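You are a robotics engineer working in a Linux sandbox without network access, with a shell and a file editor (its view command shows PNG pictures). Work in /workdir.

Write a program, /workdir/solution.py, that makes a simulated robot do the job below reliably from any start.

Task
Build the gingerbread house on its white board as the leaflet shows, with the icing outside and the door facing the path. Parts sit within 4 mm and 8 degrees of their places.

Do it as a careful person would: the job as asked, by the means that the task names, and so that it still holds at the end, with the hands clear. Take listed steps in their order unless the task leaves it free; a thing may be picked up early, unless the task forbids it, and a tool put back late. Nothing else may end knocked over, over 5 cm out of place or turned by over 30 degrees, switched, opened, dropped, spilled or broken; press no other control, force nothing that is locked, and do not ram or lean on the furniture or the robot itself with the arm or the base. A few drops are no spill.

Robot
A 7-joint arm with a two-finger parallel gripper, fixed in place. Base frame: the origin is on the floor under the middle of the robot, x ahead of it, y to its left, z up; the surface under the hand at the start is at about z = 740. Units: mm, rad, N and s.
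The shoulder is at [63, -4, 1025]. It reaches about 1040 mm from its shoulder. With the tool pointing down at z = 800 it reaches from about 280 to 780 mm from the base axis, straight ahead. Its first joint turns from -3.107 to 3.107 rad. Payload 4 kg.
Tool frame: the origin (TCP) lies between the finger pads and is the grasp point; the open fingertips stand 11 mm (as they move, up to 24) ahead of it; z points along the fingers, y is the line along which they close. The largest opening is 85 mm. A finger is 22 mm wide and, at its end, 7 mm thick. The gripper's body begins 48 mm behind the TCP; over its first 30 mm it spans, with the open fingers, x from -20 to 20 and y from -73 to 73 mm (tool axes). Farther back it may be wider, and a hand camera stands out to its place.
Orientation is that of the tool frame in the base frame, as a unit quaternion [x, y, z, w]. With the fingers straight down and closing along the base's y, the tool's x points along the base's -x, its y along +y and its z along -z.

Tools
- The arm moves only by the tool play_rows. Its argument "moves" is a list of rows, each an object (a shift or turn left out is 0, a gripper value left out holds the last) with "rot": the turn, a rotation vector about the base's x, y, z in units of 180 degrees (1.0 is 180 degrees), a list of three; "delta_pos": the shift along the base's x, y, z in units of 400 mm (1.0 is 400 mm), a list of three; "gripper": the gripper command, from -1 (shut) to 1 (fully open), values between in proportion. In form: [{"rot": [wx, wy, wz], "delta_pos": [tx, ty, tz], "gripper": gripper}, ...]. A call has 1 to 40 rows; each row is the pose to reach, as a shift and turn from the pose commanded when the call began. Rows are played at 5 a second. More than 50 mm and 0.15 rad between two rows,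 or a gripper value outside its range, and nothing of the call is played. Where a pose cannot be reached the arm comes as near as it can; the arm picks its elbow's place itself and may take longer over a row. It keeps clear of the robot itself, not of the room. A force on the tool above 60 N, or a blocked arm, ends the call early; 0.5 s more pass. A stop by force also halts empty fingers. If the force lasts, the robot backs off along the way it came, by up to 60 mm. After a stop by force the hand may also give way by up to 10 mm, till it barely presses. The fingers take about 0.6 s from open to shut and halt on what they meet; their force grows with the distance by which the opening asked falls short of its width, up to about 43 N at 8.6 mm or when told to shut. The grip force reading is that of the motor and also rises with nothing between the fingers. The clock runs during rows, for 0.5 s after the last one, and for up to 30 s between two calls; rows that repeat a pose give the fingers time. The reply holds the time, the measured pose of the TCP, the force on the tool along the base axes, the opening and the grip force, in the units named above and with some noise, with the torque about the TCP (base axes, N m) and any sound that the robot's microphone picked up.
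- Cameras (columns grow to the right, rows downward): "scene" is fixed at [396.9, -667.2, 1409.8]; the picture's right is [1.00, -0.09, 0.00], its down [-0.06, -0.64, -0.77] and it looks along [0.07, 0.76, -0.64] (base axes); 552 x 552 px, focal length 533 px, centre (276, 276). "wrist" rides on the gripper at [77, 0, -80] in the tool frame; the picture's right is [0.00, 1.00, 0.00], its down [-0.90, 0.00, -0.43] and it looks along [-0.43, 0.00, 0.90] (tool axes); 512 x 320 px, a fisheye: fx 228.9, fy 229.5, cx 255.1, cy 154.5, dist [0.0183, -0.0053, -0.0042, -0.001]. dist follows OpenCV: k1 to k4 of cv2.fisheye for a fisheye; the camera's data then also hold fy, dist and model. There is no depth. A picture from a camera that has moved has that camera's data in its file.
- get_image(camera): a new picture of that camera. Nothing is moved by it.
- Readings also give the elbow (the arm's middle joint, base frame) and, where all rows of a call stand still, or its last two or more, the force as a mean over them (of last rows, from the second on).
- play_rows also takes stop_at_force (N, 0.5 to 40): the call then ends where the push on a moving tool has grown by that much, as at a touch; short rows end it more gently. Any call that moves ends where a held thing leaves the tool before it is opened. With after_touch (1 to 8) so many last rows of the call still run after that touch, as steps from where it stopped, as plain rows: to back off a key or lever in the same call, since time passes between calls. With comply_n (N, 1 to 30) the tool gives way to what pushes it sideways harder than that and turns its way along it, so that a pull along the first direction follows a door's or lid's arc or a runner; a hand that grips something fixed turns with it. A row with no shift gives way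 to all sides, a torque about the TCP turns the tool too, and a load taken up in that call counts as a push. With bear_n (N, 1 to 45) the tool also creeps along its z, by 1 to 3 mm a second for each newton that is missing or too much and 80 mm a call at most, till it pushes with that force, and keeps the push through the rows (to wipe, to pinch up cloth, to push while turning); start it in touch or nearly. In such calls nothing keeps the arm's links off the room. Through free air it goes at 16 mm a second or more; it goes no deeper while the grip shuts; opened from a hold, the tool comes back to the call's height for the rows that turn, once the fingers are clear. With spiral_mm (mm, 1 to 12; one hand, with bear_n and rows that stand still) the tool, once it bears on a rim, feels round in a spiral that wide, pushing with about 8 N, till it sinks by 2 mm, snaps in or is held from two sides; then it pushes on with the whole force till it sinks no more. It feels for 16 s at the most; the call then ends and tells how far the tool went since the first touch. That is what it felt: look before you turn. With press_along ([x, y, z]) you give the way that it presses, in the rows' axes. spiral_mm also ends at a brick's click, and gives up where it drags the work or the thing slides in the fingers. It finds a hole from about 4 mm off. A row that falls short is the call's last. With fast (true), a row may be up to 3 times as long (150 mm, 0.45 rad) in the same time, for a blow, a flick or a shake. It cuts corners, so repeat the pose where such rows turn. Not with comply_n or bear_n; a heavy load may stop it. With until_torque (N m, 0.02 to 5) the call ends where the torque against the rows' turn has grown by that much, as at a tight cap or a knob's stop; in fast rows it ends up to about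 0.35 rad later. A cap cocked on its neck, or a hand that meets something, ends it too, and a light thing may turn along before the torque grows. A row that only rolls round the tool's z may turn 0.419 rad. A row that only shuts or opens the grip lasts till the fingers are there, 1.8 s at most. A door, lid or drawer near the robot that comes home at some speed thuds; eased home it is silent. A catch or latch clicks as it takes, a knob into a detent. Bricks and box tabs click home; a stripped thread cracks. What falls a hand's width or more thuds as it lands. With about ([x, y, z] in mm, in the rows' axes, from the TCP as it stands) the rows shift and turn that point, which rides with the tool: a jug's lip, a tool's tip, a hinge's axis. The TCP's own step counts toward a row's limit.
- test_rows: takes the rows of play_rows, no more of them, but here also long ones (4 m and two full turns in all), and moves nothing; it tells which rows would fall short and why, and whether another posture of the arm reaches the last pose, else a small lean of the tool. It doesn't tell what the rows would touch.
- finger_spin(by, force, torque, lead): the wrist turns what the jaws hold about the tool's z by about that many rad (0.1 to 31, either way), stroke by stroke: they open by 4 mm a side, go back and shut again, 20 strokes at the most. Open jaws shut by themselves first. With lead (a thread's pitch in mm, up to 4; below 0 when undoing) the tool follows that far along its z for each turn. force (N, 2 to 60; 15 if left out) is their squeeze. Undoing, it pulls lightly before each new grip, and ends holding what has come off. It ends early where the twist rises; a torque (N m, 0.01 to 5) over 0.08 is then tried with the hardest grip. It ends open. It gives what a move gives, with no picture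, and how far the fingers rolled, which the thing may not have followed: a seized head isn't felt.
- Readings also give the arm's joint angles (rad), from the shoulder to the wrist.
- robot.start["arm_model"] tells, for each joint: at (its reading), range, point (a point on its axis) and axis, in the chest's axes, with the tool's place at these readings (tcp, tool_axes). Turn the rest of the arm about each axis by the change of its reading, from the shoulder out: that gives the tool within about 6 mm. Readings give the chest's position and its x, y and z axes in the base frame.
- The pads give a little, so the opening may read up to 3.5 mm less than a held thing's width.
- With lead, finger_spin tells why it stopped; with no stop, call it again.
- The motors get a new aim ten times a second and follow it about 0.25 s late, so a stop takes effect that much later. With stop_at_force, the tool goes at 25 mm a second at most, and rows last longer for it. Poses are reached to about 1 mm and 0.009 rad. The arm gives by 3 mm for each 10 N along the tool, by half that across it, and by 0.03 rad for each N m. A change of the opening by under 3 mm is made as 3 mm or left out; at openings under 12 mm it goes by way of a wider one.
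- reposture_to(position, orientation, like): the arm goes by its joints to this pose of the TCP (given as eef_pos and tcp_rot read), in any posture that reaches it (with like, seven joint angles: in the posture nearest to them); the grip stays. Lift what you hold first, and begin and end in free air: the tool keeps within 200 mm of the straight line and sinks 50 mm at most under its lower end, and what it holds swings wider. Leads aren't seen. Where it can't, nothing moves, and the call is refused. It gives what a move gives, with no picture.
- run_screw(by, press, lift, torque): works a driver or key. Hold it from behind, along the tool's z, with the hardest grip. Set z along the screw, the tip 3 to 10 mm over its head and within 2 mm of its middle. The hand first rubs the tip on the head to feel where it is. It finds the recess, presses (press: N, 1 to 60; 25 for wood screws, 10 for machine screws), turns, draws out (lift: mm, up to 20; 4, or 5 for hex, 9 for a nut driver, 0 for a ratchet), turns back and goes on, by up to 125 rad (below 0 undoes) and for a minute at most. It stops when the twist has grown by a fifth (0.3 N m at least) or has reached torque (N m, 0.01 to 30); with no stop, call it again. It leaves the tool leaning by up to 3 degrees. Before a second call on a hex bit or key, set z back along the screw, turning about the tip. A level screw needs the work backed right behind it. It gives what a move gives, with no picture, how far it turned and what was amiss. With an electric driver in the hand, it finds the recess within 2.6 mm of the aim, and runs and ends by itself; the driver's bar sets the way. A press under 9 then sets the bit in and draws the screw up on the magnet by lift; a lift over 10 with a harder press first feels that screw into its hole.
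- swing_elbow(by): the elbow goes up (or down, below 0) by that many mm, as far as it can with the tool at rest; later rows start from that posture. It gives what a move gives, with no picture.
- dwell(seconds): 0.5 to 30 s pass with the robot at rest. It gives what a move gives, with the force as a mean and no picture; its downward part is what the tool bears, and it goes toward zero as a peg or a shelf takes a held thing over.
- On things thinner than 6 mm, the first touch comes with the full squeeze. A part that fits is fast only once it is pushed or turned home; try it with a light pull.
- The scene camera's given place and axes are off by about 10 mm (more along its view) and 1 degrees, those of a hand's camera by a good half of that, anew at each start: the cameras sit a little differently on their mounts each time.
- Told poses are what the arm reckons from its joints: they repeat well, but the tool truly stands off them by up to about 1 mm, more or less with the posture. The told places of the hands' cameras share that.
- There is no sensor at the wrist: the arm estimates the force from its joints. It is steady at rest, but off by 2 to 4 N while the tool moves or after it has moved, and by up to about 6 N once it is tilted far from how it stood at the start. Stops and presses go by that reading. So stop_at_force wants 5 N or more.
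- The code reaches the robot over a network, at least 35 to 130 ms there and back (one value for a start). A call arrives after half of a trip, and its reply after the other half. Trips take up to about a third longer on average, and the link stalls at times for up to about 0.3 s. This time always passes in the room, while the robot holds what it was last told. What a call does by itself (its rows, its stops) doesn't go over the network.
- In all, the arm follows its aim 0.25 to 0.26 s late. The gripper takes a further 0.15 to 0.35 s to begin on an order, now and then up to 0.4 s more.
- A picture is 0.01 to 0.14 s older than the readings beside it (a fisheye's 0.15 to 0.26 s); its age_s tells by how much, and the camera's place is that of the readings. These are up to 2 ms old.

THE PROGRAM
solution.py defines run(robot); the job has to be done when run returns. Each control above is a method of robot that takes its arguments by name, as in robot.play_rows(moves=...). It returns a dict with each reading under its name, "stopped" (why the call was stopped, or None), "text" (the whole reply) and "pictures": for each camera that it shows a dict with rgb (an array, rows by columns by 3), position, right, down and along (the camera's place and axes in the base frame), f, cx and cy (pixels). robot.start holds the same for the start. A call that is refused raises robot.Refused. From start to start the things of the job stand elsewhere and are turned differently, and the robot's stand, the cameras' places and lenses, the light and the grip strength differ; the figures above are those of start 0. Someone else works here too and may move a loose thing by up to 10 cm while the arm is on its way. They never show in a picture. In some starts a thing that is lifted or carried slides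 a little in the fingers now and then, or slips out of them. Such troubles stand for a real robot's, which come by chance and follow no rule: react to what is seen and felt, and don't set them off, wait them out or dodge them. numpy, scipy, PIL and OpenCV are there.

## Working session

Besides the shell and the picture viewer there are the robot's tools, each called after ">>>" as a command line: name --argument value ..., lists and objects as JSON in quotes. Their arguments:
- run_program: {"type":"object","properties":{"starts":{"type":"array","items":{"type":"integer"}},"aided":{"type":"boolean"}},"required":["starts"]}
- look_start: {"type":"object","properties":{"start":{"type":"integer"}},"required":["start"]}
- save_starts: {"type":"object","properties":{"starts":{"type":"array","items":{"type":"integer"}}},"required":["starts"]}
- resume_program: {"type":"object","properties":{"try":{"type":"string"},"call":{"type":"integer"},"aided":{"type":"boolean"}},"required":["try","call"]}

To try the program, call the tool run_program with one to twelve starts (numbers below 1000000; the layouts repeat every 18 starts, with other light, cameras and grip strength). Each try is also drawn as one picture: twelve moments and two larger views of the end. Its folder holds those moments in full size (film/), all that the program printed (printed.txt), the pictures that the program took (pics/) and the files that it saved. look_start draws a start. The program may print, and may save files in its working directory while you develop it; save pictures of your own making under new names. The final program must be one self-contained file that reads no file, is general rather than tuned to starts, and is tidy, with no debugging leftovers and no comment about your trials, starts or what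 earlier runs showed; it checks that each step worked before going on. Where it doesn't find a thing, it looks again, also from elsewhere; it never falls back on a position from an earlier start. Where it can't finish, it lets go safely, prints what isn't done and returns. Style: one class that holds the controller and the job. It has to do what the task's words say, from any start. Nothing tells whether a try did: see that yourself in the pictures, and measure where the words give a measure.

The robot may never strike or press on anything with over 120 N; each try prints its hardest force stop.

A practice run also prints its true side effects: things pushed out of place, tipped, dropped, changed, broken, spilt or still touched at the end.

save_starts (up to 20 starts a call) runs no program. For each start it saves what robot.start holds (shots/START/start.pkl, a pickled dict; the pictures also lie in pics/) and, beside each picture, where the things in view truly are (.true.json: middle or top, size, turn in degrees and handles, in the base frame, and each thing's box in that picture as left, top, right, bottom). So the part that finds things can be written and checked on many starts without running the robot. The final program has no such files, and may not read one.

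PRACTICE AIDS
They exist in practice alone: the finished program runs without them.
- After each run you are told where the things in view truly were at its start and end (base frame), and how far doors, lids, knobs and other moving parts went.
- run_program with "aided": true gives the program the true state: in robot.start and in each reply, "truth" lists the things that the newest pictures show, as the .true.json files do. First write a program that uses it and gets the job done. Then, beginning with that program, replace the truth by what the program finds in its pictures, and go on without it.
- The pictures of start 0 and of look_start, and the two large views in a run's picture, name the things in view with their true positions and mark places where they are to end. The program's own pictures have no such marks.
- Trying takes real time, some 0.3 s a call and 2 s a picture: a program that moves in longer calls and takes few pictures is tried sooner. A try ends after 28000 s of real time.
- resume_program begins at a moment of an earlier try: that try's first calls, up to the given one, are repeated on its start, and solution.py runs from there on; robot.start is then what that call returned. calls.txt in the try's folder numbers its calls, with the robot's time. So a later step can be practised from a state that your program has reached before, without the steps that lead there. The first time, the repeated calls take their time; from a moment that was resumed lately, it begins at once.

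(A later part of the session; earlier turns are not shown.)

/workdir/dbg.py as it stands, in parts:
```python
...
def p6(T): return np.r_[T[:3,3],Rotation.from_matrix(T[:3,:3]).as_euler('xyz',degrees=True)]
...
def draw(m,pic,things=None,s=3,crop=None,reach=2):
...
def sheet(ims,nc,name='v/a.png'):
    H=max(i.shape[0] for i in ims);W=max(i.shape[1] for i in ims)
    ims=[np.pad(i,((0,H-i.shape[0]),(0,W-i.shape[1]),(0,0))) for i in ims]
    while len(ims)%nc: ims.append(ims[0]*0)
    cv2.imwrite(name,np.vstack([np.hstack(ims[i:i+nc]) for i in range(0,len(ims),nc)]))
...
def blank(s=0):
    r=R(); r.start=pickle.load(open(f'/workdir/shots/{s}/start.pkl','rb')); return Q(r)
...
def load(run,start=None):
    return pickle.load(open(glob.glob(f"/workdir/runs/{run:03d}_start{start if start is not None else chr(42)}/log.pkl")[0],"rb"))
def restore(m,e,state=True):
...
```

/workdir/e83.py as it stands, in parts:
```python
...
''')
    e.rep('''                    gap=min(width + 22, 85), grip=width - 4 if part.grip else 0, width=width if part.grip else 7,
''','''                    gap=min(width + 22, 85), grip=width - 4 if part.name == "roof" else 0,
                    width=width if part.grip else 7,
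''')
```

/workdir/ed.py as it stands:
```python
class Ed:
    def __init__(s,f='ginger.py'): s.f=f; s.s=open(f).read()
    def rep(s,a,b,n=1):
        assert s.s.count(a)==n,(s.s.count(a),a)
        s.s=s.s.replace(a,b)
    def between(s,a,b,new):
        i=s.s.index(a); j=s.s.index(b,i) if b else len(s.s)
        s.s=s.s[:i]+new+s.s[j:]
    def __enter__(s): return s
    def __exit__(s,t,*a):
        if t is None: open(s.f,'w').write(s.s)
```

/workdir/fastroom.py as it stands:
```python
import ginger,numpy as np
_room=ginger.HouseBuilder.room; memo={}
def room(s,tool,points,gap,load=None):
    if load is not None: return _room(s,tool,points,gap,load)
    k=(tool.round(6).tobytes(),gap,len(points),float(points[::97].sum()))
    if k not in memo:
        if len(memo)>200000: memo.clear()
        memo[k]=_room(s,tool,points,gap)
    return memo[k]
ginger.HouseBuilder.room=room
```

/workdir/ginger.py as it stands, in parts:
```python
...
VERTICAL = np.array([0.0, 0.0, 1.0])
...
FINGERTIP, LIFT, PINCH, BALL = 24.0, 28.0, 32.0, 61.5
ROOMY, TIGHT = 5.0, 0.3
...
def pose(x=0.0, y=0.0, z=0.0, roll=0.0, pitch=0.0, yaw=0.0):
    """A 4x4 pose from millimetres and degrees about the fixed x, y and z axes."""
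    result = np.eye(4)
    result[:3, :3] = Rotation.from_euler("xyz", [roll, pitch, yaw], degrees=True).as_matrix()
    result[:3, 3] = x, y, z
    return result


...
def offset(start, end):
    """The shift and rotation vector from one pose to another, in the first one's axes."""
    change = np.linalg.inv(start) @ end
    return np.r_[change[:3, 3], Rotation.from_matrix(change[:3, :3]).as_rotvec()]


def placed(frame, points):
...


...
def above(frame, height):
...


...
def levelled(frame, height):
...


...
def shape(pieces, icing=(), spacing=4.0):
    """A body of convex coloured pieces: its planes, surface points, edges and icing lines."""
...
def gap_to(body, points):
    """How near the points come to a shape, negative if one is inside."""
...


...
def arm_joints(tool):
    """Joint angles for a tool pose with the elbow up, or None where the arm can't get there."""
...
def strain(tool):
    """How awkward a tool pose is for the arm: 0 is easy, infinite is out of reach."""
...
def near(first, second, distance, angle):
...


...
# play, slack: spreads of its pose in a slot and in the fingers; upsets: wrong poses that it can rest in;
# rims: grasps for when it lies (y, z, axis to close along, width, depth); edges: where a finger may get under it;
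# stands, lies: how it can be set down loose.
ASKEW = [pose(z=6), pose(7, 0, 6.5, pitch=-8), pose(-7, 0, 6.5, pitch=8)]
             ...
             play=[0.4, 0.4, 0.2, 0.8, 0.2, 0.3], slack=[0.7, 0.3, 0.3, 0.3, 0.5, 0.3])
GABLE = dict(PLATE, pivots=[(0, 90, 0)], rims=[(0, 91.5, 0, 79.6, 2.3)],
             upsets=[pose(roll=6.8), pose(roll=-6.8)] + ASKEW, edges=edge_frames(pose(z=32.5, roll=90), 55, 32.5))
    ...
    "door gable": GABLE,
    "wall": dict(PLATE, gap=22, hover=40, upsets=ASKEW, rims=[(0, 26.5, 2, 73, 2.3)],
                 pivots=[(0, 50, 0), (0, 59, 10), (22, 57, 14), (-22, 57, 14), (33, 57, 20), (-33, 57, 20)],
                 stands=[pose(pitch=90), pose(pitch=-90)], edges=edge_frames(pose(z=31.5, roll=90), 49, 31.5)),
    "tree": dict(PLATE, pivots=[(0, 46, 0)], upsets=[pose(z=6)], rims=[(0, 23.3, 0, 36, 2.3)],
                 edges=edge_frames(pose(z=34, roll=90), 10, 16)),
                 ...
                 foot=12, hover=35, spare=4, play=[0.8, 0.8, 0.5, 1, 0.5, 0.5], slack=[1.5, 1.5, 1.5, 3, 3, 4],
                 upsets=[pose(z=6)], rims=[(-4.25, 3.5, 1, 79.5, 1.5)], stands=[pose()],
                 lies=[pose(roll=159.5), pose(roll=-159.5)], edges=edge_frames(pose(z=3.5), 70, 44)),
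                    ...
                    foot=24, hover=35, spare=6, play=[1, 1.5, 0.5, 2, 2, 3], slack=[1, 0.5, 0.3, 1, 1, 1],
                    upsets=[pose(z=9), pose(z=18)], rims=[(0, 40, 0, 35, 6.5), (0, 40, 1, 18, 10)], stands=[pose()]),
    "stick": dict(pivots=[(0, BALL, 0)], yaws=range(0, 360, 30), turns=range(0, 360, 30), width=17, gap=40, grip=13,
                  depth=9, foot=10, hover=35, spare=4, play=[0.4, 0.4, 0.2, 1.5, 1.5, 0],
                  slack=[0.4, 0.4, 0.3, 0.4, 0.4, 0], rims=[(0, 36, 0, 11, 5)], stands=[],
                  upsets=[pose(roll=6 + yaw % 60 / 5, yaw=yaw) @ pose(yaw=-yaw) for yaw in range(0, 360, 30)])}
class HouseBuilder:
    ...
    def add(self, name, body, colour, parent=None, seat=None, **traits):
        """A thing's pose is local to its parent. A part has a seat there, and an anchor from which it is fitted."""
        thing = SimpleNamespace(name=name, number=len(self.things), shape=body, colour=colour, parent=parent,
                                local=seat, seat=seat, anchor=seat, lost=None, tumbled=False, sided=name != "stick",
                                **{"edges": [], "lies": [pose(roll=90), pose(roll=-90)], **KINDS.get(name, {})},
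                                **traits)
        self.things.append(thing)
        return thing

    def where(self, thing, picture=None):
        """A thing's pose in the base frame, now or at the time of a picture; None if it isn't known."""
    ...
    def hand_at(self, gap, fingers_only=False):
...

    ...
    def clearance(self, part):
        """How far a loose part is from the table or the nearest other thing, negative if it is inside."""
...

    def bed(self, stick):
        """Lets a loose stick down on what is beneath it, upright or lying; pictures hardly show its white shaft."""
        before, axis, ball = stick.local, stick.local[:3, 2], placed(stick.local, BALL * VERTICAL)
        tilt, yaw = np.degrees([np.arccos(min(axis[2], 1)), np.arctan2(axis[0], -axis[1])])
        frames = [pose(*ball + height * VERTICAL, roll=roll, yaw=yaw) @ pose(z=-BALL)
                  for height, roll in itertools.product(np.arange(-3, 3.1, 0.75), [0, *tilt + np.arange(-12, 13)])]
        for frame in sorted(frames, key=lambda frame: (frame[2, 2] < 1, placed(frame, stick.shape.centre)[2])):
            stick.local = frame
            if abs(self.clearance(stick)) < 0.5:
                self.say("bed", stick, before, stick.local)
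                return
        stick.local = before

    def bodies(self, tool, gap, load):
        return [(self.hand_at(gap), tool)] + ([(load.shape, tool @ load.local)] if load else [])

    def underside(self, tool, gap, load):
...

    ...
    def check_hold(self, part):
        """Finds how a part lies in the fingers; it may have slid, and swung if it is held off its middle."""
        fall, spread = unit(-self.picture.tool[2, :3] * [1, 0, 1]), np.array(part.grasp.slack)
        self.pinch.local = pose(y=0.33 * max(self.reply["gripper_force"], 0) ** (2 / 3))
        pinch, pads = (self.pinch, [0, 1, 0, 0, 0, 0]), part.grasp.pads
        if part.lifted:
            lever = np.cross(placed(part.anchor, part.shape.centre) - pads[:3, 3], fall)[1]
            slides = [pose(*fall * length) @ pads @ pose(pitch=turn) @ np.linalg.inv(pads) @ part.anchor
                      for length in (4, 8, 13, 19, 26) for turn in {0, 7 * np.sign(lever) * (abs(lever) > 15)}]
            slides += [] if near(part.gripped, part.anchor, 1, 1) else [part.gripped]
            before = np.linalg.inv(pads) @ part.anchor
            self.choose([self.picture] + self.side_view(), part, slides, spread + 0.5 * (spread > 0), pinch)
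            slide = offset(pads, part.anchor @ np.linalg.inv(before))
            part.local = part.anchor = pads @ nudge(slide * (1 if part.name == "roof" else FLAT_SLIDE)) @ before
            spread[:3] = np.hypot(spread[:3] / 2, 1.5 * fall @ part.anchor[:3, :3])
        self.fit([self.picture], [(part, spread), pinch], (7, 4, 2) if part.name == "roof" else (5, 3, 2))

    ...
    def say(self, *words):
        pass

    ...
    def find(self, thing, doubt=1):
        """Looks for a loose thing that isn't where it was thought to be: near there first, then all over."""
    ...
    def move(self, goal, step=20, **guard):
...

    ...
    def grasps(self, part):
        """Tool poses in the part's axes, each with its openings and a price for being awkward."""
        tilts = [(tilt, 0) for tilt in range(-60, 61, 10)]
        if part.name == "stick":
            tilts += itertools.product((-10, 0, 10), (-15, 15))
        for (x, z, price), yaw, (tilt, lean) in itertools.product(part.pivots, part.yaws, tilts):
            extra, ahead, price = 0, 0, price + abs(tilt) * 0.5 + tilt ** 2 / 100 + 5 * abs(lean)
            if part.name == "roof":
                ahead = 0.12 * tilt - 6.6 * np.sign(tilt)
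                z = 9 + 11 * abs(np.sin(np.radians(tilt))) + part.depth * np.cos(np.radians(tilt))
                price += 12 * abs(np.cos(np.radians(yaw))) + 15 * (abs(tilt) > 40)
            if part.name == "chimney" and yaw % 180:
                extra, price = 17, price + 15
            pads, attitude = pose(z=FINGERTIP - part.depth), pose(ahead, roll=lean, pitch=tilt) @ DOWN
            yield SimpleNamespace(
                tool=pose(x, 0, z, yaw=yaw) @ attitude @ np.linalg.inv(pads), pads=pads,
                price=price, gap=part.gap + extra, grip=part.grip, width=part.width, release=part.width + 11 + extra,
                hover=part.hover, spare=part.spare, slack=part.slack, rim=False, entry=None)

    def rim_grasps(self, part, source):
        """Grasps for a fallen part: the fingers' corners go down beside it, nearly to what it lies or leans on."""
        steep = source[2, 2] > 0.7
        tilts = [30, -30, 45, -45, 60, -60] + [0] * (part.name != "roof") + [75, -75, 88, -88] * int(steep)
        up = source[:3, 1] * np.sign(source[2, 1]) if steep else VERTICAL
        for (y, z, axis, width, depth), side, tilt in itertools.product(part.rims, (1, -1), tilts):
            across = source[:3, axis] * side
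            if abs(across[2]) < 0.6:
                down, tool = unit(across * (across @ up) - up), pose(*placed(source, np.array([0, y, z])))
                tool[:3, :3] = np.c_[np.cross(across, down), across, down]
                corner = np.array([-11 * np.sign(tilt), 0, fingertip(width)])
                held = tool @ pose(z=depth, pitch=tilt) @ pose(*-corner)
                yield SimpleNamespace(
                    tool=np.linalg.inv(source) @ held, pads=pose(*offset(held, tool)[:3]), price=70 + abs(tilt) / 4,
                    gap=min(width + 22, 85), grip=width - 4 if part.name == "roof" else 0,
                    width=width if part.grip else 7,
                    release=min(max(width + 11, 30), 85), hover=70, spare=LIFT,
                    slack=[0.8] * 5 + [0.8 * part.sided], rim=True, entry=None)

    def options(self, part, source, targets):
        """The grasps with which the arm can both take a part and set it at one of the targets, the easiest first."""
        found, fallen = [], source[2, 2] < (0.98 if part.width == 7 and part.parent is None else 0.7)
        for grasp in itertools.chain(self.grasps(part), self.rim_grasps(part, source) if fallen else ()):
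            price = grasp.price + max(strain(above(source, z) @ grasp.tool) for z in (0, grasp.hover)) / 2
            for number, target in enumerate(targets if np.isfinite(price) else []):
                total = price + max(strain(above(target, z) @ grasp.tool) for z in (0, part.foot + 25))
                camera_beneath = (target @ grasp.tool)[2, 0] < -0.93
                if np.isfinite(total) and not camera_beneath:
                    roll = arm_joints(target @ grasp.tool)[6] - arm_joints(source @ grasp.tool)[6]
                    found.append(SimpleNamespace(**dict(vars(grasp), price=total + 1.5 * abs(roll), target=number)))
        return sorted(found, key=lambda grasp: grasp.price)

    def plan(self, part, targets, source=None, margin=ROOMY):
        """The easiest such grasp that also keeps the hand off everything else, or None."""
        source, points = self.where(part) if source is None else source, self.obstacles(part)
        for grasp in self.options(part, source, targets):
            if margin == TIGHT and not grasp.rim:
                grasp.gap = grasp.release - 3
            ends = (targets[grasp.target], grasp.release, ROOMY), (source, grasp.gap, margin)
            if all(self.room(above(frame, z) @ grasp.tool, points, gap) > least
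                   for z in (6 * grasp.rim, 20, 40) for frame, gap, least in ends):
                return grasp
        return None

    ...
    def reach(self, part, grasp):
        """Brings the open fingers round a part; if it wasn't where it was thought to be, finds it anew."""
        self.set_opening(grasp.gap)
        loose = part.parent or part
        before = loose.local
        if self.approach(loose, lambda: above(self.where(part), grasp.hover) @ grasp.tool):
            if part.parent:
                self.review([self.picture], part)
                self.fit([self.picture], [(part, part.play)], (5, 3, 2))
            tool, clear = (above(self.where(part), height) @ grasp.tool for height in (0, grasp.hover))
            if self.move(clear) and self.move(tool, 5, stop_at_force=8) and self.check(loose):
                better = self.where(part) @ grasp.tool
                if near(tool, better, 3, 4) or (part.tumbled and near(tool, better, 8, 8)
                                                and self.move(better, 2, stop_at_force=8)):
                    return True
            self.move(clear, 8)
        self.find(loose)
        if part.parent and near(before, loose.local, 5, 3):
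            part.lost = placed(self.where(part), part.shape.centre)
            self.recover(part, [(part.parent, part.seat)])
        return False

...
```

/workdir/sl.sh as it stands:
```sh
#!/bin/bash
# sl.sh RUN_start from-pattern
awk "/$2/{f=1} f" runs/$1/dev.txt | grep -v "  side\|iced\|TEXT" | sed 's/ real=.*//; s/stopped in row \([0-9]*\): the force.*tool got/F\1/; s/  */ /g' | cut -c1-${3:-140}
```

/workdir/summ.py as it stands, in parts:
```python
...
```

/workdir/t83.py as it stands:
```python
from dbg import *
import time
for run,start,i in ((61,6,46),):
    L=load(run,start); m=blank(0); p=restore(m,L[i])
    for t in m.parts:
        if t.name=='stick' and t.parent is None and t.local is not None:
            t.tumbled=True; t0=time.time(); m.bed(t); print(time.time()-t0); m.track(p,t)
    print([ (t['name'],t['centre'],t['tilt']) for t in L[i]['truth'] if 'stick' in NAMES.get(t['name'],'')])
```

```bash
cd /workdir; python summ.py 63; for s in 9 15; do echo == $s; ./sl.sh 063_start$s "SABOTAGE" 150 | grep -E "tumbled|carry|short|dropped|sunk|entry|gripped|SABO" | tail -14; grep TEXT runs/063_start$s/dev.txt | cut -c1-120; done; grep -h "gripped stick 9\|gripped stick [5-8]" runs/06[123]*/dev.txt | awk '{print $3,$4}' | tr '\n' ';'
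```

```text
== runs/063_start1/dev.txt
STOP c3 c3 c0 
  DROP stick: dropped c0 c0 
  DROP stick: dropped c0 
  The house is built.
== runs/063_start2/dev.txt
STOP c0 c1 c4 c2 c0 STOP c1 c6 
  DROP stick: dropped T(643,-143,761,86,0,-29) c86 STOP c7 
  DROP stick: dropped c7 
  The house is built.
== runs/063_start7/dev.txt
STOP c2 c17 c29 c0 c2 c3 c0 
  DROP stick: dropped c0 c0 
  DROP stick: dropped T(644,-16,740,0,0,-74) c0 T(644,-16,740,0,0,-2) c0 T(644,-16,740,0,0,1) c0 T(643,2,741,17,0,1) c0 T(644,-16,740,0,0,-2) c0 T(645,3,741,18,0,-2) c0 T(644,-16,740,0,0,0) c0 T(644,-16,740,0,0,0) c0 T(644,-16,740,0,0,1) c0 T(644,-16,740,0,0,0) c0 
  The house is built.
== runs/063_start9/dev.txt
STOP c0 c29 c5 STOP c12 c52 unwind c56 c2 STOP c9 c7 
  DROP stick: dropped c7 c9 
  DROP stick: dropped T(none) T(743,-278,770,111,0,-3) c88 dropped T(744,-278,773,112,0,-3) c88 dropped T(740,-279,772,112,0,2) c83 T(738,-277,773,112,0,4) c82 dropped T(none) T(none) T(none) T(none) T(none) 
  Stopped: the stick has fallen and is nowhere to be seen.
== runs/063_start13/dev.txt
STOP c0 c29 c2 STOP c7 STOP dropped T(563,-143,756,0,0,-98) c7 c33 c25 c3 STOP c3 STOP dropped T(520,313,779,-178,76,-51) c12 pinched STOP c1 c0 
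  DROP stick: dropped c0 c0 
  DROP stick: dropped T(611,-55,745,87,0,-129) c78 STOP T(611,-56,745,87,0,-129) c78 STOP T(611,-55,745,87,0,-129) c78 STOP T(611,-55,744,86,0,-129) c78 STOP T(611,-55,745,87,0,-129) c78 STOP T(611,-55,745,87,0,-129) c78 STOP T(611,-55,745,87,0,-129) c78 STOP T(611,-55,745,86,0,-129) c78 STOP T(611,-55,745,87,0,-129) c78 STOP T(611,-55,745,87,0,-129) c78 STOP T(611,-55,745,87,0,-129) c78 STOP T(611,-55,745,87,0,-129) c78 STOP T(611,-55,745,87,0,-129) 
  Stopped: the stick doesn't get to its place.
== runs/063_start15/dev.txt
STOP c3 c27 c3 STOP c26 STOP dropped T(657,-234,756,0,0,-92) c26 c68 c34 c9 c18 c7 
  DROP stick: dropped c7 c11 
  DROP stick: dropped T(779,-262,745,86,0,28) c78 dropped T(none) T(none) T(none) T(none) T(none) 
  Stopped: the stick has fallen and is nowhere to be seen.
== 9
 carry stick 88.36 [ 0. 18.73 25.6 0. 37.6 -90. ] [ 529.73 -232.12 764.09 90. -0. 135. ]
 gripped stick 7.10 28.00 [-0.23 -0.26 0.22 0.46 0.07 0.83]
 dropped stick
 tumbled stick [ 739.64 -278.57 771.75 112.4 0. 2.31] 1.90 0.89 [ 739.82 -282.93 778.86 121.69 7.29 6.79]
 carry stick 83.94 [ 0. 18.73 25.6 0. 37.6 -90. ] [ 529.85 -232.61 764.11 90. -0. 135. ]
 tumbled stick [ 737.56 -277.3 772.7 112.35 0. 4.42] 1.84 0.85 [ 737.98 -282.79 780.87 123.78 -8.64 -1.32]
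 carry stick 82.32 [ 0. 18.74 25.62 0. 37.65 -90. ] [ 529.76 -231.99 764.07 90. -0. 135. ]
 gripped stick 7.10 28.10 [-0.03 0.51 -0.26 0.14 -0.04 0.04]
 dropped stick
 tumbled stick None 1.77 0.86 [ 738.4 -283.76 780.76 124.33 -9.1 -1.36]
 tumbled stick None 1.77 0.74 [ 744.2 -281.13 775.56 -117.72 3.56 175.75]
 tumbled stick None 0.75 0.32 [626.43 -77.39 824.87 160.38 -22.72 115.85]
 tumbled stick None 1.50 0.75 [ 740.9 -283.01 780.02 122.43 -0.29 2.09]
 tumbled stick None 1.00 0.20 [704. 473.93 740.24 15.05 -6.82 12.5 ]
   TEXT 332 heard: thud
   TEXT 383 heard: thud
== 15
 sunk stick [ 0.17 0.21 -0.22 -0.01 0.21 -0.1 ] [-0.1 0. 2.2]
 carry stick 11.95 [ -1.3 -2.26 76.27 180. -10. 60. ] [613.76 -88.38 748.86 0.25 0.05 -3.7 ]
 gripped stick 16.00 11.10 [ 0.26 -0.11 -1.1 -0.31 0.27 0.01]
 SABOTAGE stick 1 43
 dropped stick
 tumbled stick [ 779.37 -261.5 744.64 86.24 0. 28.13] 2.23 0.93 [ 779.31 -261.38 747.11 89.24 3.79 28.08]
 carry stick 78.59 [ 0. 21.4 34.93 -0. 63.76 -90. ] [ 595.04 -194.74 764.45 90. 0. 0. ]
 gripped stick 6.50 39.20 [-0.1 0.26 -0.59 -0.08 0.27 0.23]
 dropped stick
 tumbled stick None 0.85 0.48 [ 731.2 -345.61 737.96 -3.2 -0.49 -123.51]
 tumbled stick None 1.35 0.68 [ 777.1 -261.47 754.3 95.77 -0.35 28.44]
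 tumbled stick None 1.41 0.84 [626.46 16.15 793.42 15.9 -4.13 -49.98]
 tumbled stick None 1.42 0.79 [ 661.17 -128.43 768.19 43.9 -0.14 146.01]
 tumbled stick None -5.68 0.51 [729.7 481.55 811.82 50.06 -6.87 -79. ]
   TEXT 153 stopped in row 5: the held thing left the tool; the commanded pose is now the measured one
   TEXT 335 heard: thud
9.40 10.50;9.40 7.20;8.30 23.00;8.80 14.00;8.80 14.70;9.30 15.30;9.30 16.80;9.30 18.00;9.20 20.20;9.20 8.80;9.20 15.30;9.20 15.80;9.10 14.80;9.10 14.50;9.10 12.80;9.10 5.60;9.10 14.30;9.10 5.90;9.10 14.20;9.10 14.00;9.20 5.90;9.20 7.50;6.50 39.20;7.90 31.10;7.60 27.80;7.10 28.00;7.10 28.10;
```

```bash
cd /workdir && ./sl.sh 063_start13 "tumbled stick . *61" 170 | head -32; echo; echo; ./sl.sh 063_start7 "tumbled stick . *64" 170 | head -45
```

```text
 tumbled stick [ 611.18 -55.15 744.9 86.98 0. -128.68] 2.07 0.97 [ 611.22 -55.18 745.22 87.98 -0.2 -128.67]
 carry stick 78.43 [ -0. 21.38 34.65 0. 63.02 -90. ] [ 475.3 -354.7 748.5 90. -0. 135. ]
#216 c457 t=1008 approach wrist
 track stick 0.94 0.88 [ 0.35 -0.59 -0.17 0.04 0.29 0. ]
 bed stick [ 611.07 -55.51 744.3 87.02 0.01 -128.39] [ 611.07 -55.51 745.05 87.02 0. -128.39]
#218 c460 t=1012 approach wrist
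 track stick 0.89 0.83 [-0. -0.44 0.3 0. 0.09 -0. ]
 bed stick [ 610.82 -55.31 744.62 87.02 0.01 -128.3 ] [ 610.82 -55.31 745.37 87.02 0. -128.3 ]
 short F16 [ 0.6 -0.8 1.3] [ 3.02 0.06 4.82 0.08 -0.05 -0.02]
#220 c467 t=1029 rummage wrist
 TRUTH stick [584.0, -34.0, 747.0] 48.0 87 mine-true [24.3 73.3 38.1]
#221 c470 t=1042 rummage wrist
 TRUTH stick [584.0, -34.0, 747.0] 48.0 87 mine-true [24.3 73.3 38.1]
 track tray 1.00 0.67 [ 0.24 0.27 -0.17 -0. 0. -0.03]
 track rack 0.00 0.00 [-0. 0. 0. -0.01 -0. 0. ]
 track board 0.80 0.85 [ 0.24 -0.09 0.12 0.03 0.03 0.03]
 bed stick [ 611.53 -55.98 744.94 87.96 0.48 -129.13] [ 611.49 -55.95 745.37 86.96 0. -129.11]
 tumbled stick [ 611.49 -55.95 745.37 86.96 0. -129.11] 2.04 0.96 [ 611.53 -55.98 744.94 87.96 0.48 -129.13]
 carry stick 78.42 [ 0. 21.38 34.66 -0. 63.04 -90. ] [ 475.3 -354.7 748.5 90. -0. 135. ]
#223 c474 t=1085 approach wrist
 track stick 0.93 0.85 [-0.07 -0.85 0.56 0.05 0.76 -0. ]
 bed stick [ 611.06 -55.52 744.55 87.01 0.04 -128.35] [ 611.06 -55.52 745.3 87.01 0. -128.35]
#225 c477 t=1089 approach wrist
 track stick 0.90 0.84 [ 0.22 -0.62 0.14 0.02 0.12 -0.01]
 bed stick [ 610.8 -55.58 744.68 87.03 0.01 -128.23] [ 610.8 -55.58 745.43 87.03 0. -128.23]
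 short F16 [-0.3 -1.3 1.3] [ 2.51 0.31 4.53 0.02 -0.29 -0.3 ]
#227 c484 t=1105 rummage wrist
 TRUTH stick [584.0, -34.0, 747.0] 48.0 87 mine-true [24.6 73.2 38.1]
#228 c487 t=1119 rummage wrist
 TRUTH stick [584.0, -34.0, 747.0] 48.0 87 mine-true [24.6 73.2 38.1]
 track tray 0.98 0.68 [ 0.01 -0.22 0.01 0. -0. 0.06]
 track rack 0.00 0.00 [-0. 0. 0. -0.01 -0. 0. ]


 tumbled stick [643.98 -15.6 739.73 0. 0. -74.16] 1.90 0.72 [644.25 -15.52 739.73 -0.25 -0.11 82.63]
 carry stick 0.03 [ 0. -0. 76.5 180. 0. -30. ] [562.61 39.29 749.6 0.19 0.03 -7.37]
#176 c373 t=737 approach wrist
 track stick 0.78 0.80 [-0.38 0.18 0.03 0.03 -0.02 0.31]
 bed stick [644.05 -15.18 739.76 0.03 -0.02 -73.85] [ 644.02 -15.17 739.76 0. 0. -107.71]
#178 c376 t=742 approach wrist
 track stick 0.77 0.81 [ 0.55 0.26 0.22 0.06 -0.01 -0.91]
 bed stick [ 644.1 -15.77 739.98 0.06 -0. -108.62] [ 644.04 -15.74 739.98 0. 0. -113. ]
#180 c379 t=746 approach wrist
 track stick 0.77 0.80 [ 0.04 -0.3 0.28 0.05 0.02 -0.45]
 bed stick [ 643.74 -15.66 740.27 0.05 0.02 -113.46] [643.68 -15.65 739.52 0. 0. -94.09]
#182 c382 t=750 approach wrist
 track stick 0.76 0.82 [-0.06 0.35 0.15 0.06 -0.01 0.38]
 bed stick [644.04 -15.61 739.67 0.06 -0.01 -93.71] [ 631.68 -12.34 740.25 -11.93 0. -104.83]
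#184 c386 t=758 rummage wrist
 TRUTH stick [643.0, -16.0, 775.0] -91.0 0 mine-true [-151.6 64.4 9.6]
#185 c389 t=771 rummage wrist
 TRUTH stick [643.0, -16.0, 775.0] -91.0 0 mine-true [-151.6 64.4 9.6]
 track tray 1.00 0.57 [ 0.2 -0.26 -0.05 -0. -0. 0.04]
 track rack 0.00 0.00 [ 0. 0. 0.1 -0.01 0. -0. ]
 track board 0.75 0.81 [ 0.21 -0.66 -0.66 0.01 -0.02 0.12]
 bed stick [644.18 -4.74 740.87 9.29 -4.25 22.4 ] [643.81 -15.64 739.89 0. 0. -1.95]
 tumbled stick [643.81 -15.64 739.89 0. 0. -1.95] 2.00 0.82 [644.18 -4.74 740.87 9.29 -4.25 22.4 ]
 carry stick 0.29 [ -0. -0. 76.5 180. 0. -90. ] [562.91 38.67 748.94 0.2 0.01 -7.25]
#187 c394 t=819 approach wrist
 track stick 0.76 0.78 [ 0.11 0.28 -0. 0. 0.02 -0.46]
 bed stick [643.94 -15.36 739.89 0. 0.02 -2.4 ] [643.96 -15.36 739.89 0. 0. 85.65]
#189 c397 t=828 approach wrist
 track stick 0.63 0.75 [-0.35 -0.1 0.28 -0.01 -0.04 1.04]
 bed stick [644.03 -15.72 740.17 -0.01 -0.04 86.69] [644.01 -15.76 740.17 0. 0. -21.9 ]
#191 c400 t=838 approach wrist
 track stick 0.80 0.86 [-0.11 0.12 -0.09 0.02 -0.02 -2.22]
 bed stick [643.95 -15.61 740.08 0.02 -0.02 -24.12] [643.92 -15.62 740.08 0. 0. -61.41]
#193 c403 t=844 approach wrist
 track stick 0.93 0.79 [ 0.42 -0.12 0.46 0.04 -0.04 -3.15]
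 bed stick [644.01 -16.05 740.54 0.04 -0.04 -64.57] [ 643.95 -16.03 739.79 0. 0. -105.18]
#195 c407 t=853 rummage wrist
 TRUTH stick [643.0, -16.0, 775.0] -91.0 0 mine-true [-151.3 63.6 8.9]
#196 c410 t=866 rummage wrist
 TRUTH stick [643.0, -16.0, 775.0] -91.0 0 mine-true [-151.3 63.6 8.9]
 track tray 1.00 0.55 [-0.31 0.3 0.24 0. 0.01 -0.08]
 track rack 0.00 0.00 [ 0. 0. 0.1 -0.01 0. -0. ]
 track board 0.76 0.81 [ 0.27 -0.09 -0.15 -0.03 0.03 0.01]
 bed stick [643.91 -4.94 740.86 -9.51 -3.74 159.27] [644.02 -15.84 739.89 0. 0. 0.55]
 tumbled stick [644.02 -15.84 739.89 0. 0. 0.55] 2.00 0.82 [643.91 -4.94 740.86 -9.51 -3.74 159.27]
```

```bash
cd /workdir && cat > t85.py <<'EOF'
from dbg import *
L=load(63,13); m=blank(0); p=restore(m,L[218])
s=[t for t in m.parts if t.name=='stick' and t.parent is None][0]
tool=s.local@pose(0,21.38,34.65,0,63.02,-90); print(p6(tool), arm_joints(tool))
for z in (0,3,6,20):
    T=pose(z=z)@tool
    print(z,m.underside(T,33,None)-740,[(t.name,round(gap_to(m.hand_at(33),placed(np.linalg.inv(T)@m.where(t),t.shape.cloud)),1)) for t in m.things if gap_to(m.hand_at(33),placed(np.linalg.inv(T)@m.where(t),t.shape.cloud))<25])
sheet([draw(m,p,s=2)],1)
EOF
python t85.py; sed -n 455,468p runs/063_start13/calls.txt | cut -c1-200
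```

```text
[584.81 -34.71 768.2  180.    29.96 -38.39] [-0.2   1.16  0.    0.93 -0.23  1.53 -0.4 ]
0 2.9310836190009013 [('board', np.float64(17.8)), ('tray', np.float64(-1.2)), ('stick', np.float64(8.3)), ('stick', np.float64(18.0))]
3 5.931083619000901 [('board', np.float64(19.7)), ('tray', np.float64(0.4)), ('stick', np.float64(8.6)), ('stick', np.float64(17.4))]
6 8.931083619000901 [('board', np.float64(21.5)), ('tray', np.float64(1.9)), ('stick', np.float64(9.5)), ('stick', np.float64(17.0))]
20 22.9310836190009 [('tray', np.float64(8.9)), ('stick', np.float64(11.8)), ('stick', np.float64(18.8))]
455 999.8 s play_rows
456 1008.3 s play_rows
457 1008.4 s get_image
458 1008.5 s get_image
459 1012.3 s play_rows
460 1012.4 s get_image
461 1012.5 s get_image
462 1014.9 s play_rows
463 1018.7 s play_rows
464 1021.3 s play_rows
465 1026.8 s play_rows
466 1029.4 s play_rows
467 1029.5 s get_image
468 1038.3 s play_rows
```

View /workdir/v/a.png

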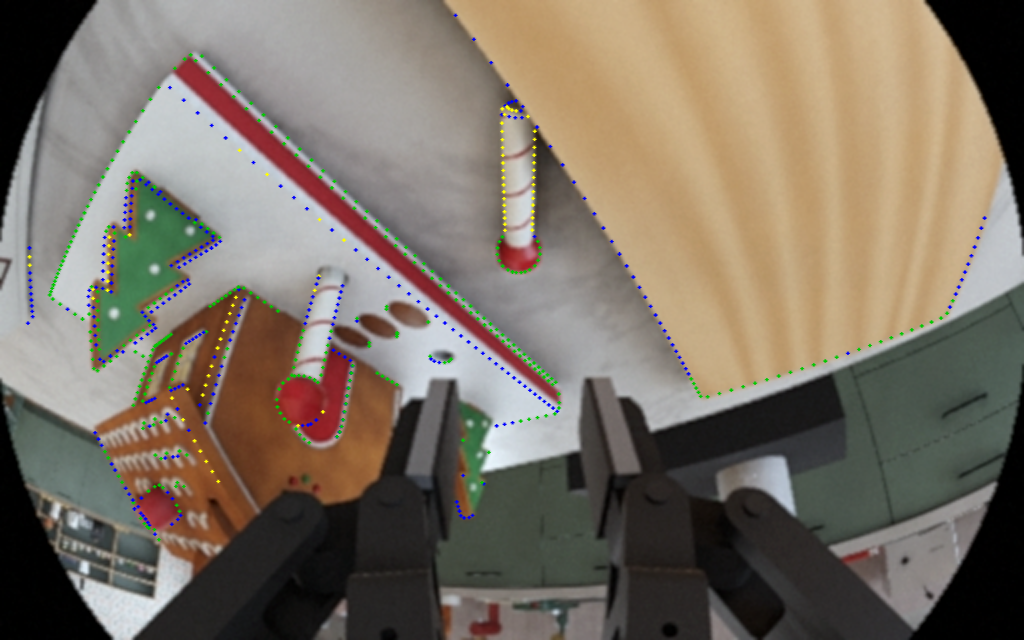

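```bash
cd /workdir && grep -n -B4 -A4 "mine-true \[-0.7  0.5 -7.2\]\|mine-true \[-0.5  1.2 -8.9\]" runs/062_start13/dev.txt | cut -c1-150 | grep -v side; i=$(grep -B1 "mine-true \[-0.7  0.5 -7.2\]" runs/062_start13/dev.txt | grep -o "^#[0-9]*" | tr -d '#'); echo $i; python dbg.py 62 13 $((i-2)),$i
```

```text
335-   choose stick [0.75] False [-0.17 -1.18 -1.69  1.63  0.18  0.  ]
336-   entry stick [ 1.07  5.11 14.04 -1.11 -0.06 -2.49]
337-   relax [-1.1 -0.8  5.6] [ 1.68 -0.28  1.32  0.02  0.35 -0.24]
338-#117 c239 t=582 sink wrist real=1599 q=[ 0.8  0.9  0.1  2.2  1.8  0.9 -0. ]
339:     TRUTH stick [539.0, 47.0, 795.0] 127.0 1 mine-true [-0.5  1.2 -8.9]
340-   track board 0.92 0.52 [ 2.38 -0.17  0.43  0.23 -0.05 -1.75]
342-   choose stick [0.47 0.38 0.07 0.59 0.27 0.19] True [  1.22  -0.   -12.97  -0.07  -4.02  -0.  ]
343-   sunk stick [ -0.6   -0.98 -10.65  -0.55  -0.39   1.72] [-0.6 -1.1  1.3]
--
405-   choose stick [0.68] False [-0.18 -1.13 -1.73  1.19  0.56  0.  ]
406-   entry stick [ 0.83  1.6  12.73 -0.56 -0.29 -0.63]
407-   short stopped in row 11: the force on the tool changed by as much as was asked; the commanded pose now lies on the row's line, as far along as 
408-#139 c284 t=719 sink wrist real=1827 q=[ 1.1  1.   0.6  2.2  1.8  0.5 -0.1]
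409:     TRUTH stick [539.0, 48.0, 795.0] -83.0 2 mine-true [-0.7  0.5 -7.2]
410-   track board 0.89 0.51 [ 0.81 -0.56  0.48  0.39 -0.06 -0.59]
412-   choose stick [0.72] True [-0.18 -0.66  3.3   0.53  0.82 -0.  ]
413-   sunk stick [-0.74 -1.05  8.23 -0.67  0.73  0.92] [ 0.  -0.9  0.5]
139
```

View /workdir/v/a.png

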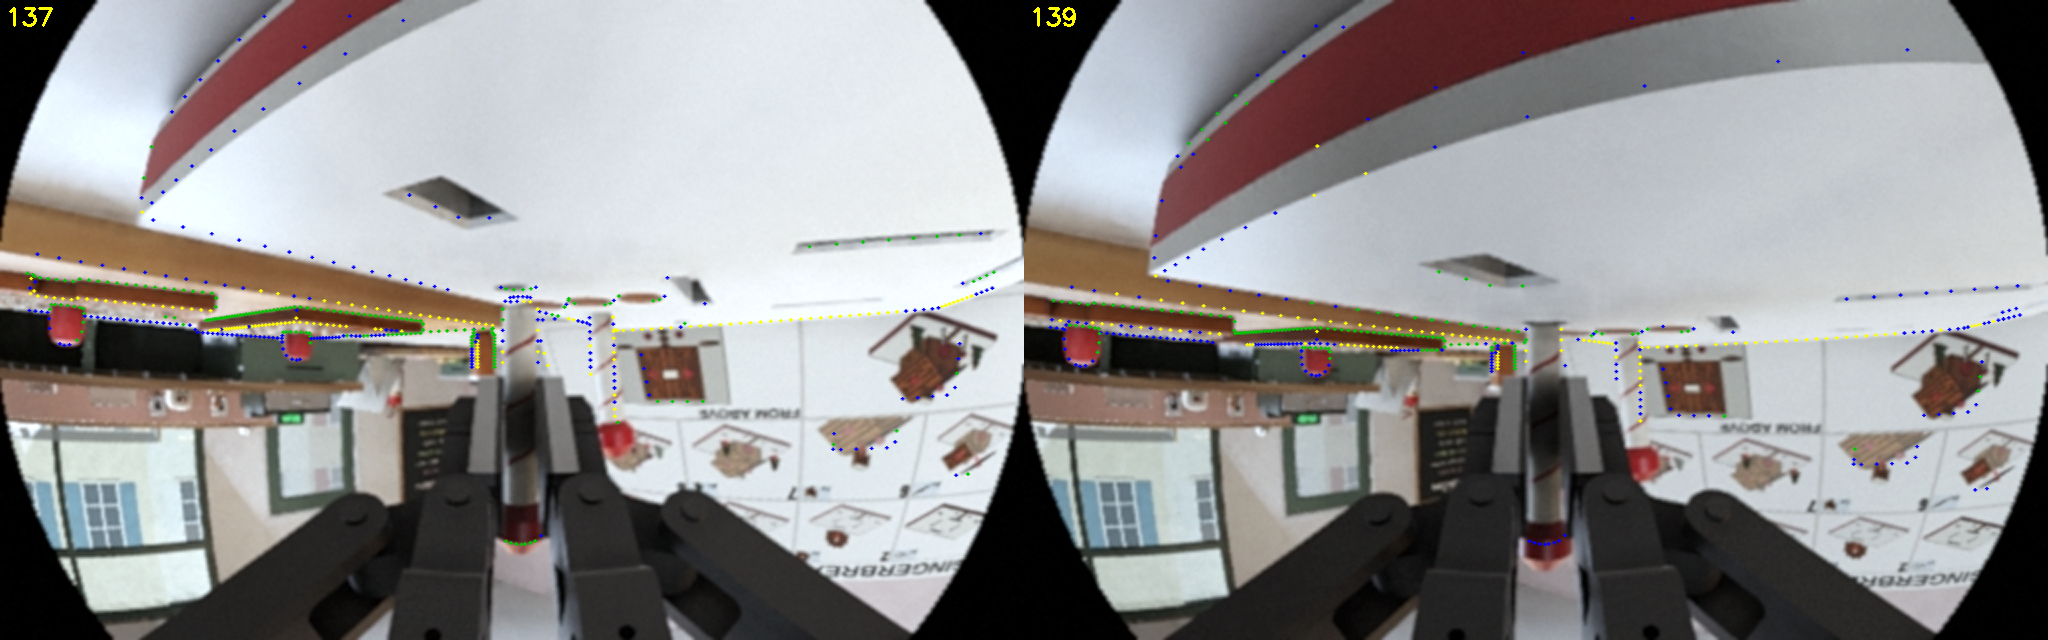

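```bash
cd /workdir && cat > e84.py <<'EOF'
from ed import Ed
with Ed() as e:
    e.between('''    def bed(self, stick):''','''    def bodies(self, tool''','''    def bed(self, stick):
        """Lets a loose stick down on what is beneath it, upright or lying; pictures hardly show its white shaft."""
        before, axis, ball = stick.local, stick.local[:3, 2], placed(stick.local, BALL * VERTICAL)
        tilt, yaw = np.degrees([np.arccos(min(axis[2], 1)), np.arctan2(axis[0], -axis[1])])
        balls = [ball + height * VERTICAL for height in np.arange(-3, 3.1, 0.75)]
        standing = [levelled(before @ pose(z=BALL), ball[2] - BALL) for ball in balls]
        lying = [pose(*ball, roll=tilt + turn, yaw=yaw) @ pose(z=-BALL) for ball in balls for turn in range(-12, 13)]
        for frame in standing + sorted(lying, key=lambda frame: placed(frame, stick.shape.centre)[2]):
            stick.local = frame
            if abs(self.clearance(stick)) < 0.5:
                self.say("bed", stick, before, stick.local)
                return
        stick.local = before

''')
    e.rep('''                    gap=min(width + 22, 85), grip=width - 4 if part.name == "roof" else 0,
                    width=width if part.grip else 7,
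                    release=min(max(width + 11, 30), 85), hover=70, spare=LIFT,
''','''                    gap=min(width + 22, 85), grip=width - 4 if part.grip else 0, width=width if part.grip else 7,
                    snug=min(width + 12, 85), release=min(max(width + 11, 30), 85), hover=70, spare=LIFT,
''')
    e.rep('''                price=price, gap=part.gap + extra, grip=part.grip, width=part.width, release=part.width + 11 + extra,
                hover=part.hover, spare=part.spare, slack=part.slack, rim=False, entry=None)
''','''                price=price, gap=part.gap + extra, grip=part.grip, width=part.width, release=part.width + 11 + extra,
                snug=part.width + 8 + extra, hover=part.hover, spare=part.spare, slack=part.slack, rim=False, entry=None)
''')
    e.rep('''            if margin == TIGHT and not grasp.rim:
                grasp.gap = grasp.release - 3
''','''            if margin == TIGHT:
                grasp.gap = grasp.snug
''')
    e.rep('''for (y, z, axis, width, depth), side, tilt in itertools.product(part.rims, (1, -1), tilts):''',
          '''for (y, z, axis, width, depth, price), side, tilt in itertools.product(part.rims, (1, -1), tilts):''')
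    e.rep('''pads=pose(*offset(held, tool)[:3]), price=70 + abs(tilt) / 4,''','''pads=pose(*offset(held, tool)[:3]), price=price + abs(tilt) / 4,''')
    e.rep("rims=[(0, 91.5, 0, 79.6, 2.3)]","rims=[(0, 91.5, 0, 79.6, 2.3, 70)]")
    e.rep("rims=[(0, 26.5, 2, 73, 2.3)]","rims=[(0, 26.5, 2, 73, 2.3, 70)]")
    e.rep("rims=[(0, 23.3, 0, 36, 2.3)]","rims=[(0, 23.3, 0, 36, 2.3, 70)]")
    e.rep("rims=[(-4.25, 3.5, 1, 79.5, 1.5)]","rims=[(-4.25, 3.5, 1, 79.5, 1.5, 70)]")
    e.rep("upsets=[pose(z=9), pose(z=18)], rims=[(0, 40, 0, 35, 6.5), (0, 40, 1, 18, 10)], stands=[pose()]),",
          "upsets=[pose(z=9), pose(z=18)], rims=[(0, 40, 0, 35, 6.5, 70), (0, 40, 1, 18, 10, 70)],\n                    stands=[pose()]),")
    e.rep("rims=[(0, 36, 0, 11, 5)], stands=[],","rims=[(0, BALL, 0, 17, 6.5, 60), (0, 36, 0, 11, 5, 80)],\n                  stands=[],")
    e.rep("(y, z, axis to close along, width, depth); edges: where a finger may get under it;\n# stands,","(y, z, axis to close along, width, depth, price);\n# edges: where a finger may get under it; stands,")
    e.rep('''            price = grasp.price + max(strain(above(source, z) @ grasp.tool) for z in (0, grasp.hover)) / 2
''','''            balks = sum(near(source @ grasp.tool, tool, 8, 10) for tool in part.balked)
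            price = (grasp.price + (30 * balks if balks < 2 else np.inf)
                     + max(strain(above(source, z) @ grasp.tool) for z in (0, grasp.hover)) / 2)
''')
    e.rep('''(target @ grasp.tool)[2, 0] < -0.93''','''(target @ grasp.tool)[2, 0] < (-0.93 if part.sided or not grasp.rim else -0.6)''')
    e.rep('''local=seat, seat=seat, anchor=seat, lost=None, tumbled=False, sided=name != "stick",
''','''local=seat, seat=seat, anchor=seat, lost=None, tumbled=False, balked=[],
                                sided=name != "stick",
''')
    e.rep('''            self.move(clear, 8)
        self.find(loose)
''','''            self.move(clear, 8)
        if loose.tumbled:
            part.balked.append(before @ grasp.tool)
        self.find(loose)
''')
    e.rep('''            slides = [pose(*fall * length) @ pads @ pose(pitch=turn) @ np.linalg.inv(pads) @ part.anchor
                      for length in (4, 8, 13, 19, 26) for turn in {0, 7 * np.sign(lever) * (abs(lever) > 15)}]
''','''            lengths = (4, 8, 13, 19, 26) if part.sided or not part.grasp.rim else (-9, -5, 4, 8, 13)
            slides = [pose(*fall * length) @ pads @ pose(pitch=turn) @ np.linalg.inv(pads) @ part.anchor
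                      for length in lengths for turn in {0, 7 * np.sign(lever) * (abs(lever) > 15)}]
''')
EOF
python e84.py && python t83.py && export OMP_NUM_THREADS=1 OPENBLAS_NUM_THREADS=1 && (timeout 560 python -u t84.py stick "range(0,60,2)" v > o1.txt &  timeout 560 python -u t84.py stick "range(1,60,2)" v > o2.txt; wait); sort -n o1.txt o2.txt | cut -c1-150
```

```text
   bed stick [ 697.84 -357.42  753.95  -96.34    0.52  129.55] [ 698.04 -357.26  744.73   86.34    0.    -50.39]
0.05429887771606445
   track stick 0.95 0.95 [ 1.7  -0.16  0.08  0.   -1.99 -0.  ]
   bed stick [ 699.05 -358.63  744.57   86.35   -0.13  -52.37] [ 699.05 -358.63  744.57   86.35    0.    -52.38]
[('peppermint stick', [568.0, -36.0, 785.0], 0), ('peppermint stick', [672.0, -380.0, 747.0], 87)]
0 [647 -52 761  87   0 -97] ok ['table*61', 'board*73'] 25s
1 [559 207 765  87   0 119] ok ['table*61', 'board*97'] 34s
2 [702 -64 745  87   0  20] ok ['board*81'] 1s
3 [838  22 745  87   0 155] ok ['table*82', 'tray*91', 'board9'] 21s
4 [367  45 745  87   0  63] ok ['table*87', 'board*79'] 17s
5 [727 -21 761  87   0  16] stuck [] 36s
6 [ 545 -233  761   87    0  119] ok ['board*73'] 1s
7 [613 -42 761  87   0  92] ok ['board*78'] 0s
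8 [ 628 -237  761   87    0  134] ok ['tray*83', 'board82'] 2s
9 [ 719 -194  761   87    0  108] ok ['table*68', 'board*69'] 14s
10 [491  29 765  87   0  50] ok ['drag[ 42. -42.]', 'board73'] 43s
11 [571 -39 745  87   0  47] ok ['table*88', 'board*94'] 31s
12 [ 793 -202  745   87    0   41] ok ['table*70', 'board*80'] 18s
13 [ 582 -230  761   87    0   89] ok ['board*71'] 0s
14 [ 672 -189  745   87    0 -102] ok ['table*61', 'board*107'] 53s
15 [ 728 -213  761   87    0  124] ok ['table*68', 'board*69'] 18s
16 [ 840 -272  745   87    0  -71] ok ['board*68'] 2s
17 [474  97 745  87   0 -95] ok ['board*89'] 1s
18 [ 731  -56  745   87    0 -152] ok ['board*69'] 3s
19 [ 613  131  765   87    0 -166] ok ['drag[ 52. -30.]', 'board*102'] 108s
20 [ 666 -248  761   87    0   -5] ok ['board*84'] 0s
21 [777 193 745  87   0 -17] stuck [] 120s
22 [ 772 -223  745   87    0  -59] ok ['table*87', 'board*78'] 34s
23 [ 713 -229  745   87    0   78] ok ['table*74', 'board*70'] 23s
24 [ 682 -324  761   87    0  -93] ok ['board*77'] 2s
25 [663 -86 761  87   0 -77] ok ['board*88'] 3s
26 [775 -52 745  87   0 -14] ok ['tray*97', 'board27'] 3s
27 [ 717 -154  761   87    0  -50] ok ['board*69'] 3s
28 [ 691 -200  761   87    0  -66] ok ['board*75'] 4s
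29 [ 590 -102  761   87    0   -6] ok ['table*60', 'board*86'] 58s
30 [710 -22 761  87   0  39] ok ['table*66', 'board*80'] 19s
31 [ 649  -36  745   87    0 -106] ok ['table*101', 'board*73'] 68s
32 [ 681 -438  745   87    0 -118] ok ['tray*108', 'board9'] 4s
34 [ 745 -256  761   87    0  -20] ok ['drag[-127.  127.]', 'board*65'] 62s
36 [687 169 745  87   0 -45] stuck [] 142s
38 [ 656 -263  761   87    0  179] ok ['board*81'] 3s
40 [ 645 -256  761   87    0   15] ok ['board*87'] 0s
42 [ 617 -358  745   87    0  -77] stuck [] 93s
44 [ 756 -204  761   87    0  -84] ok ['tray*84', 'board27'] 2s
46 [ 668 -186  761   87    0  -81] ok ['board*75'] 2s
```

```bash
cd /workdir && cp ginger.py old/ginger_v22.py && cat sabotage.json && df -h . | tail -1
```

```text
{"kinds":["stick"],"fly":9}
/dev/vda        252G  5.5G   76G   7% /
```

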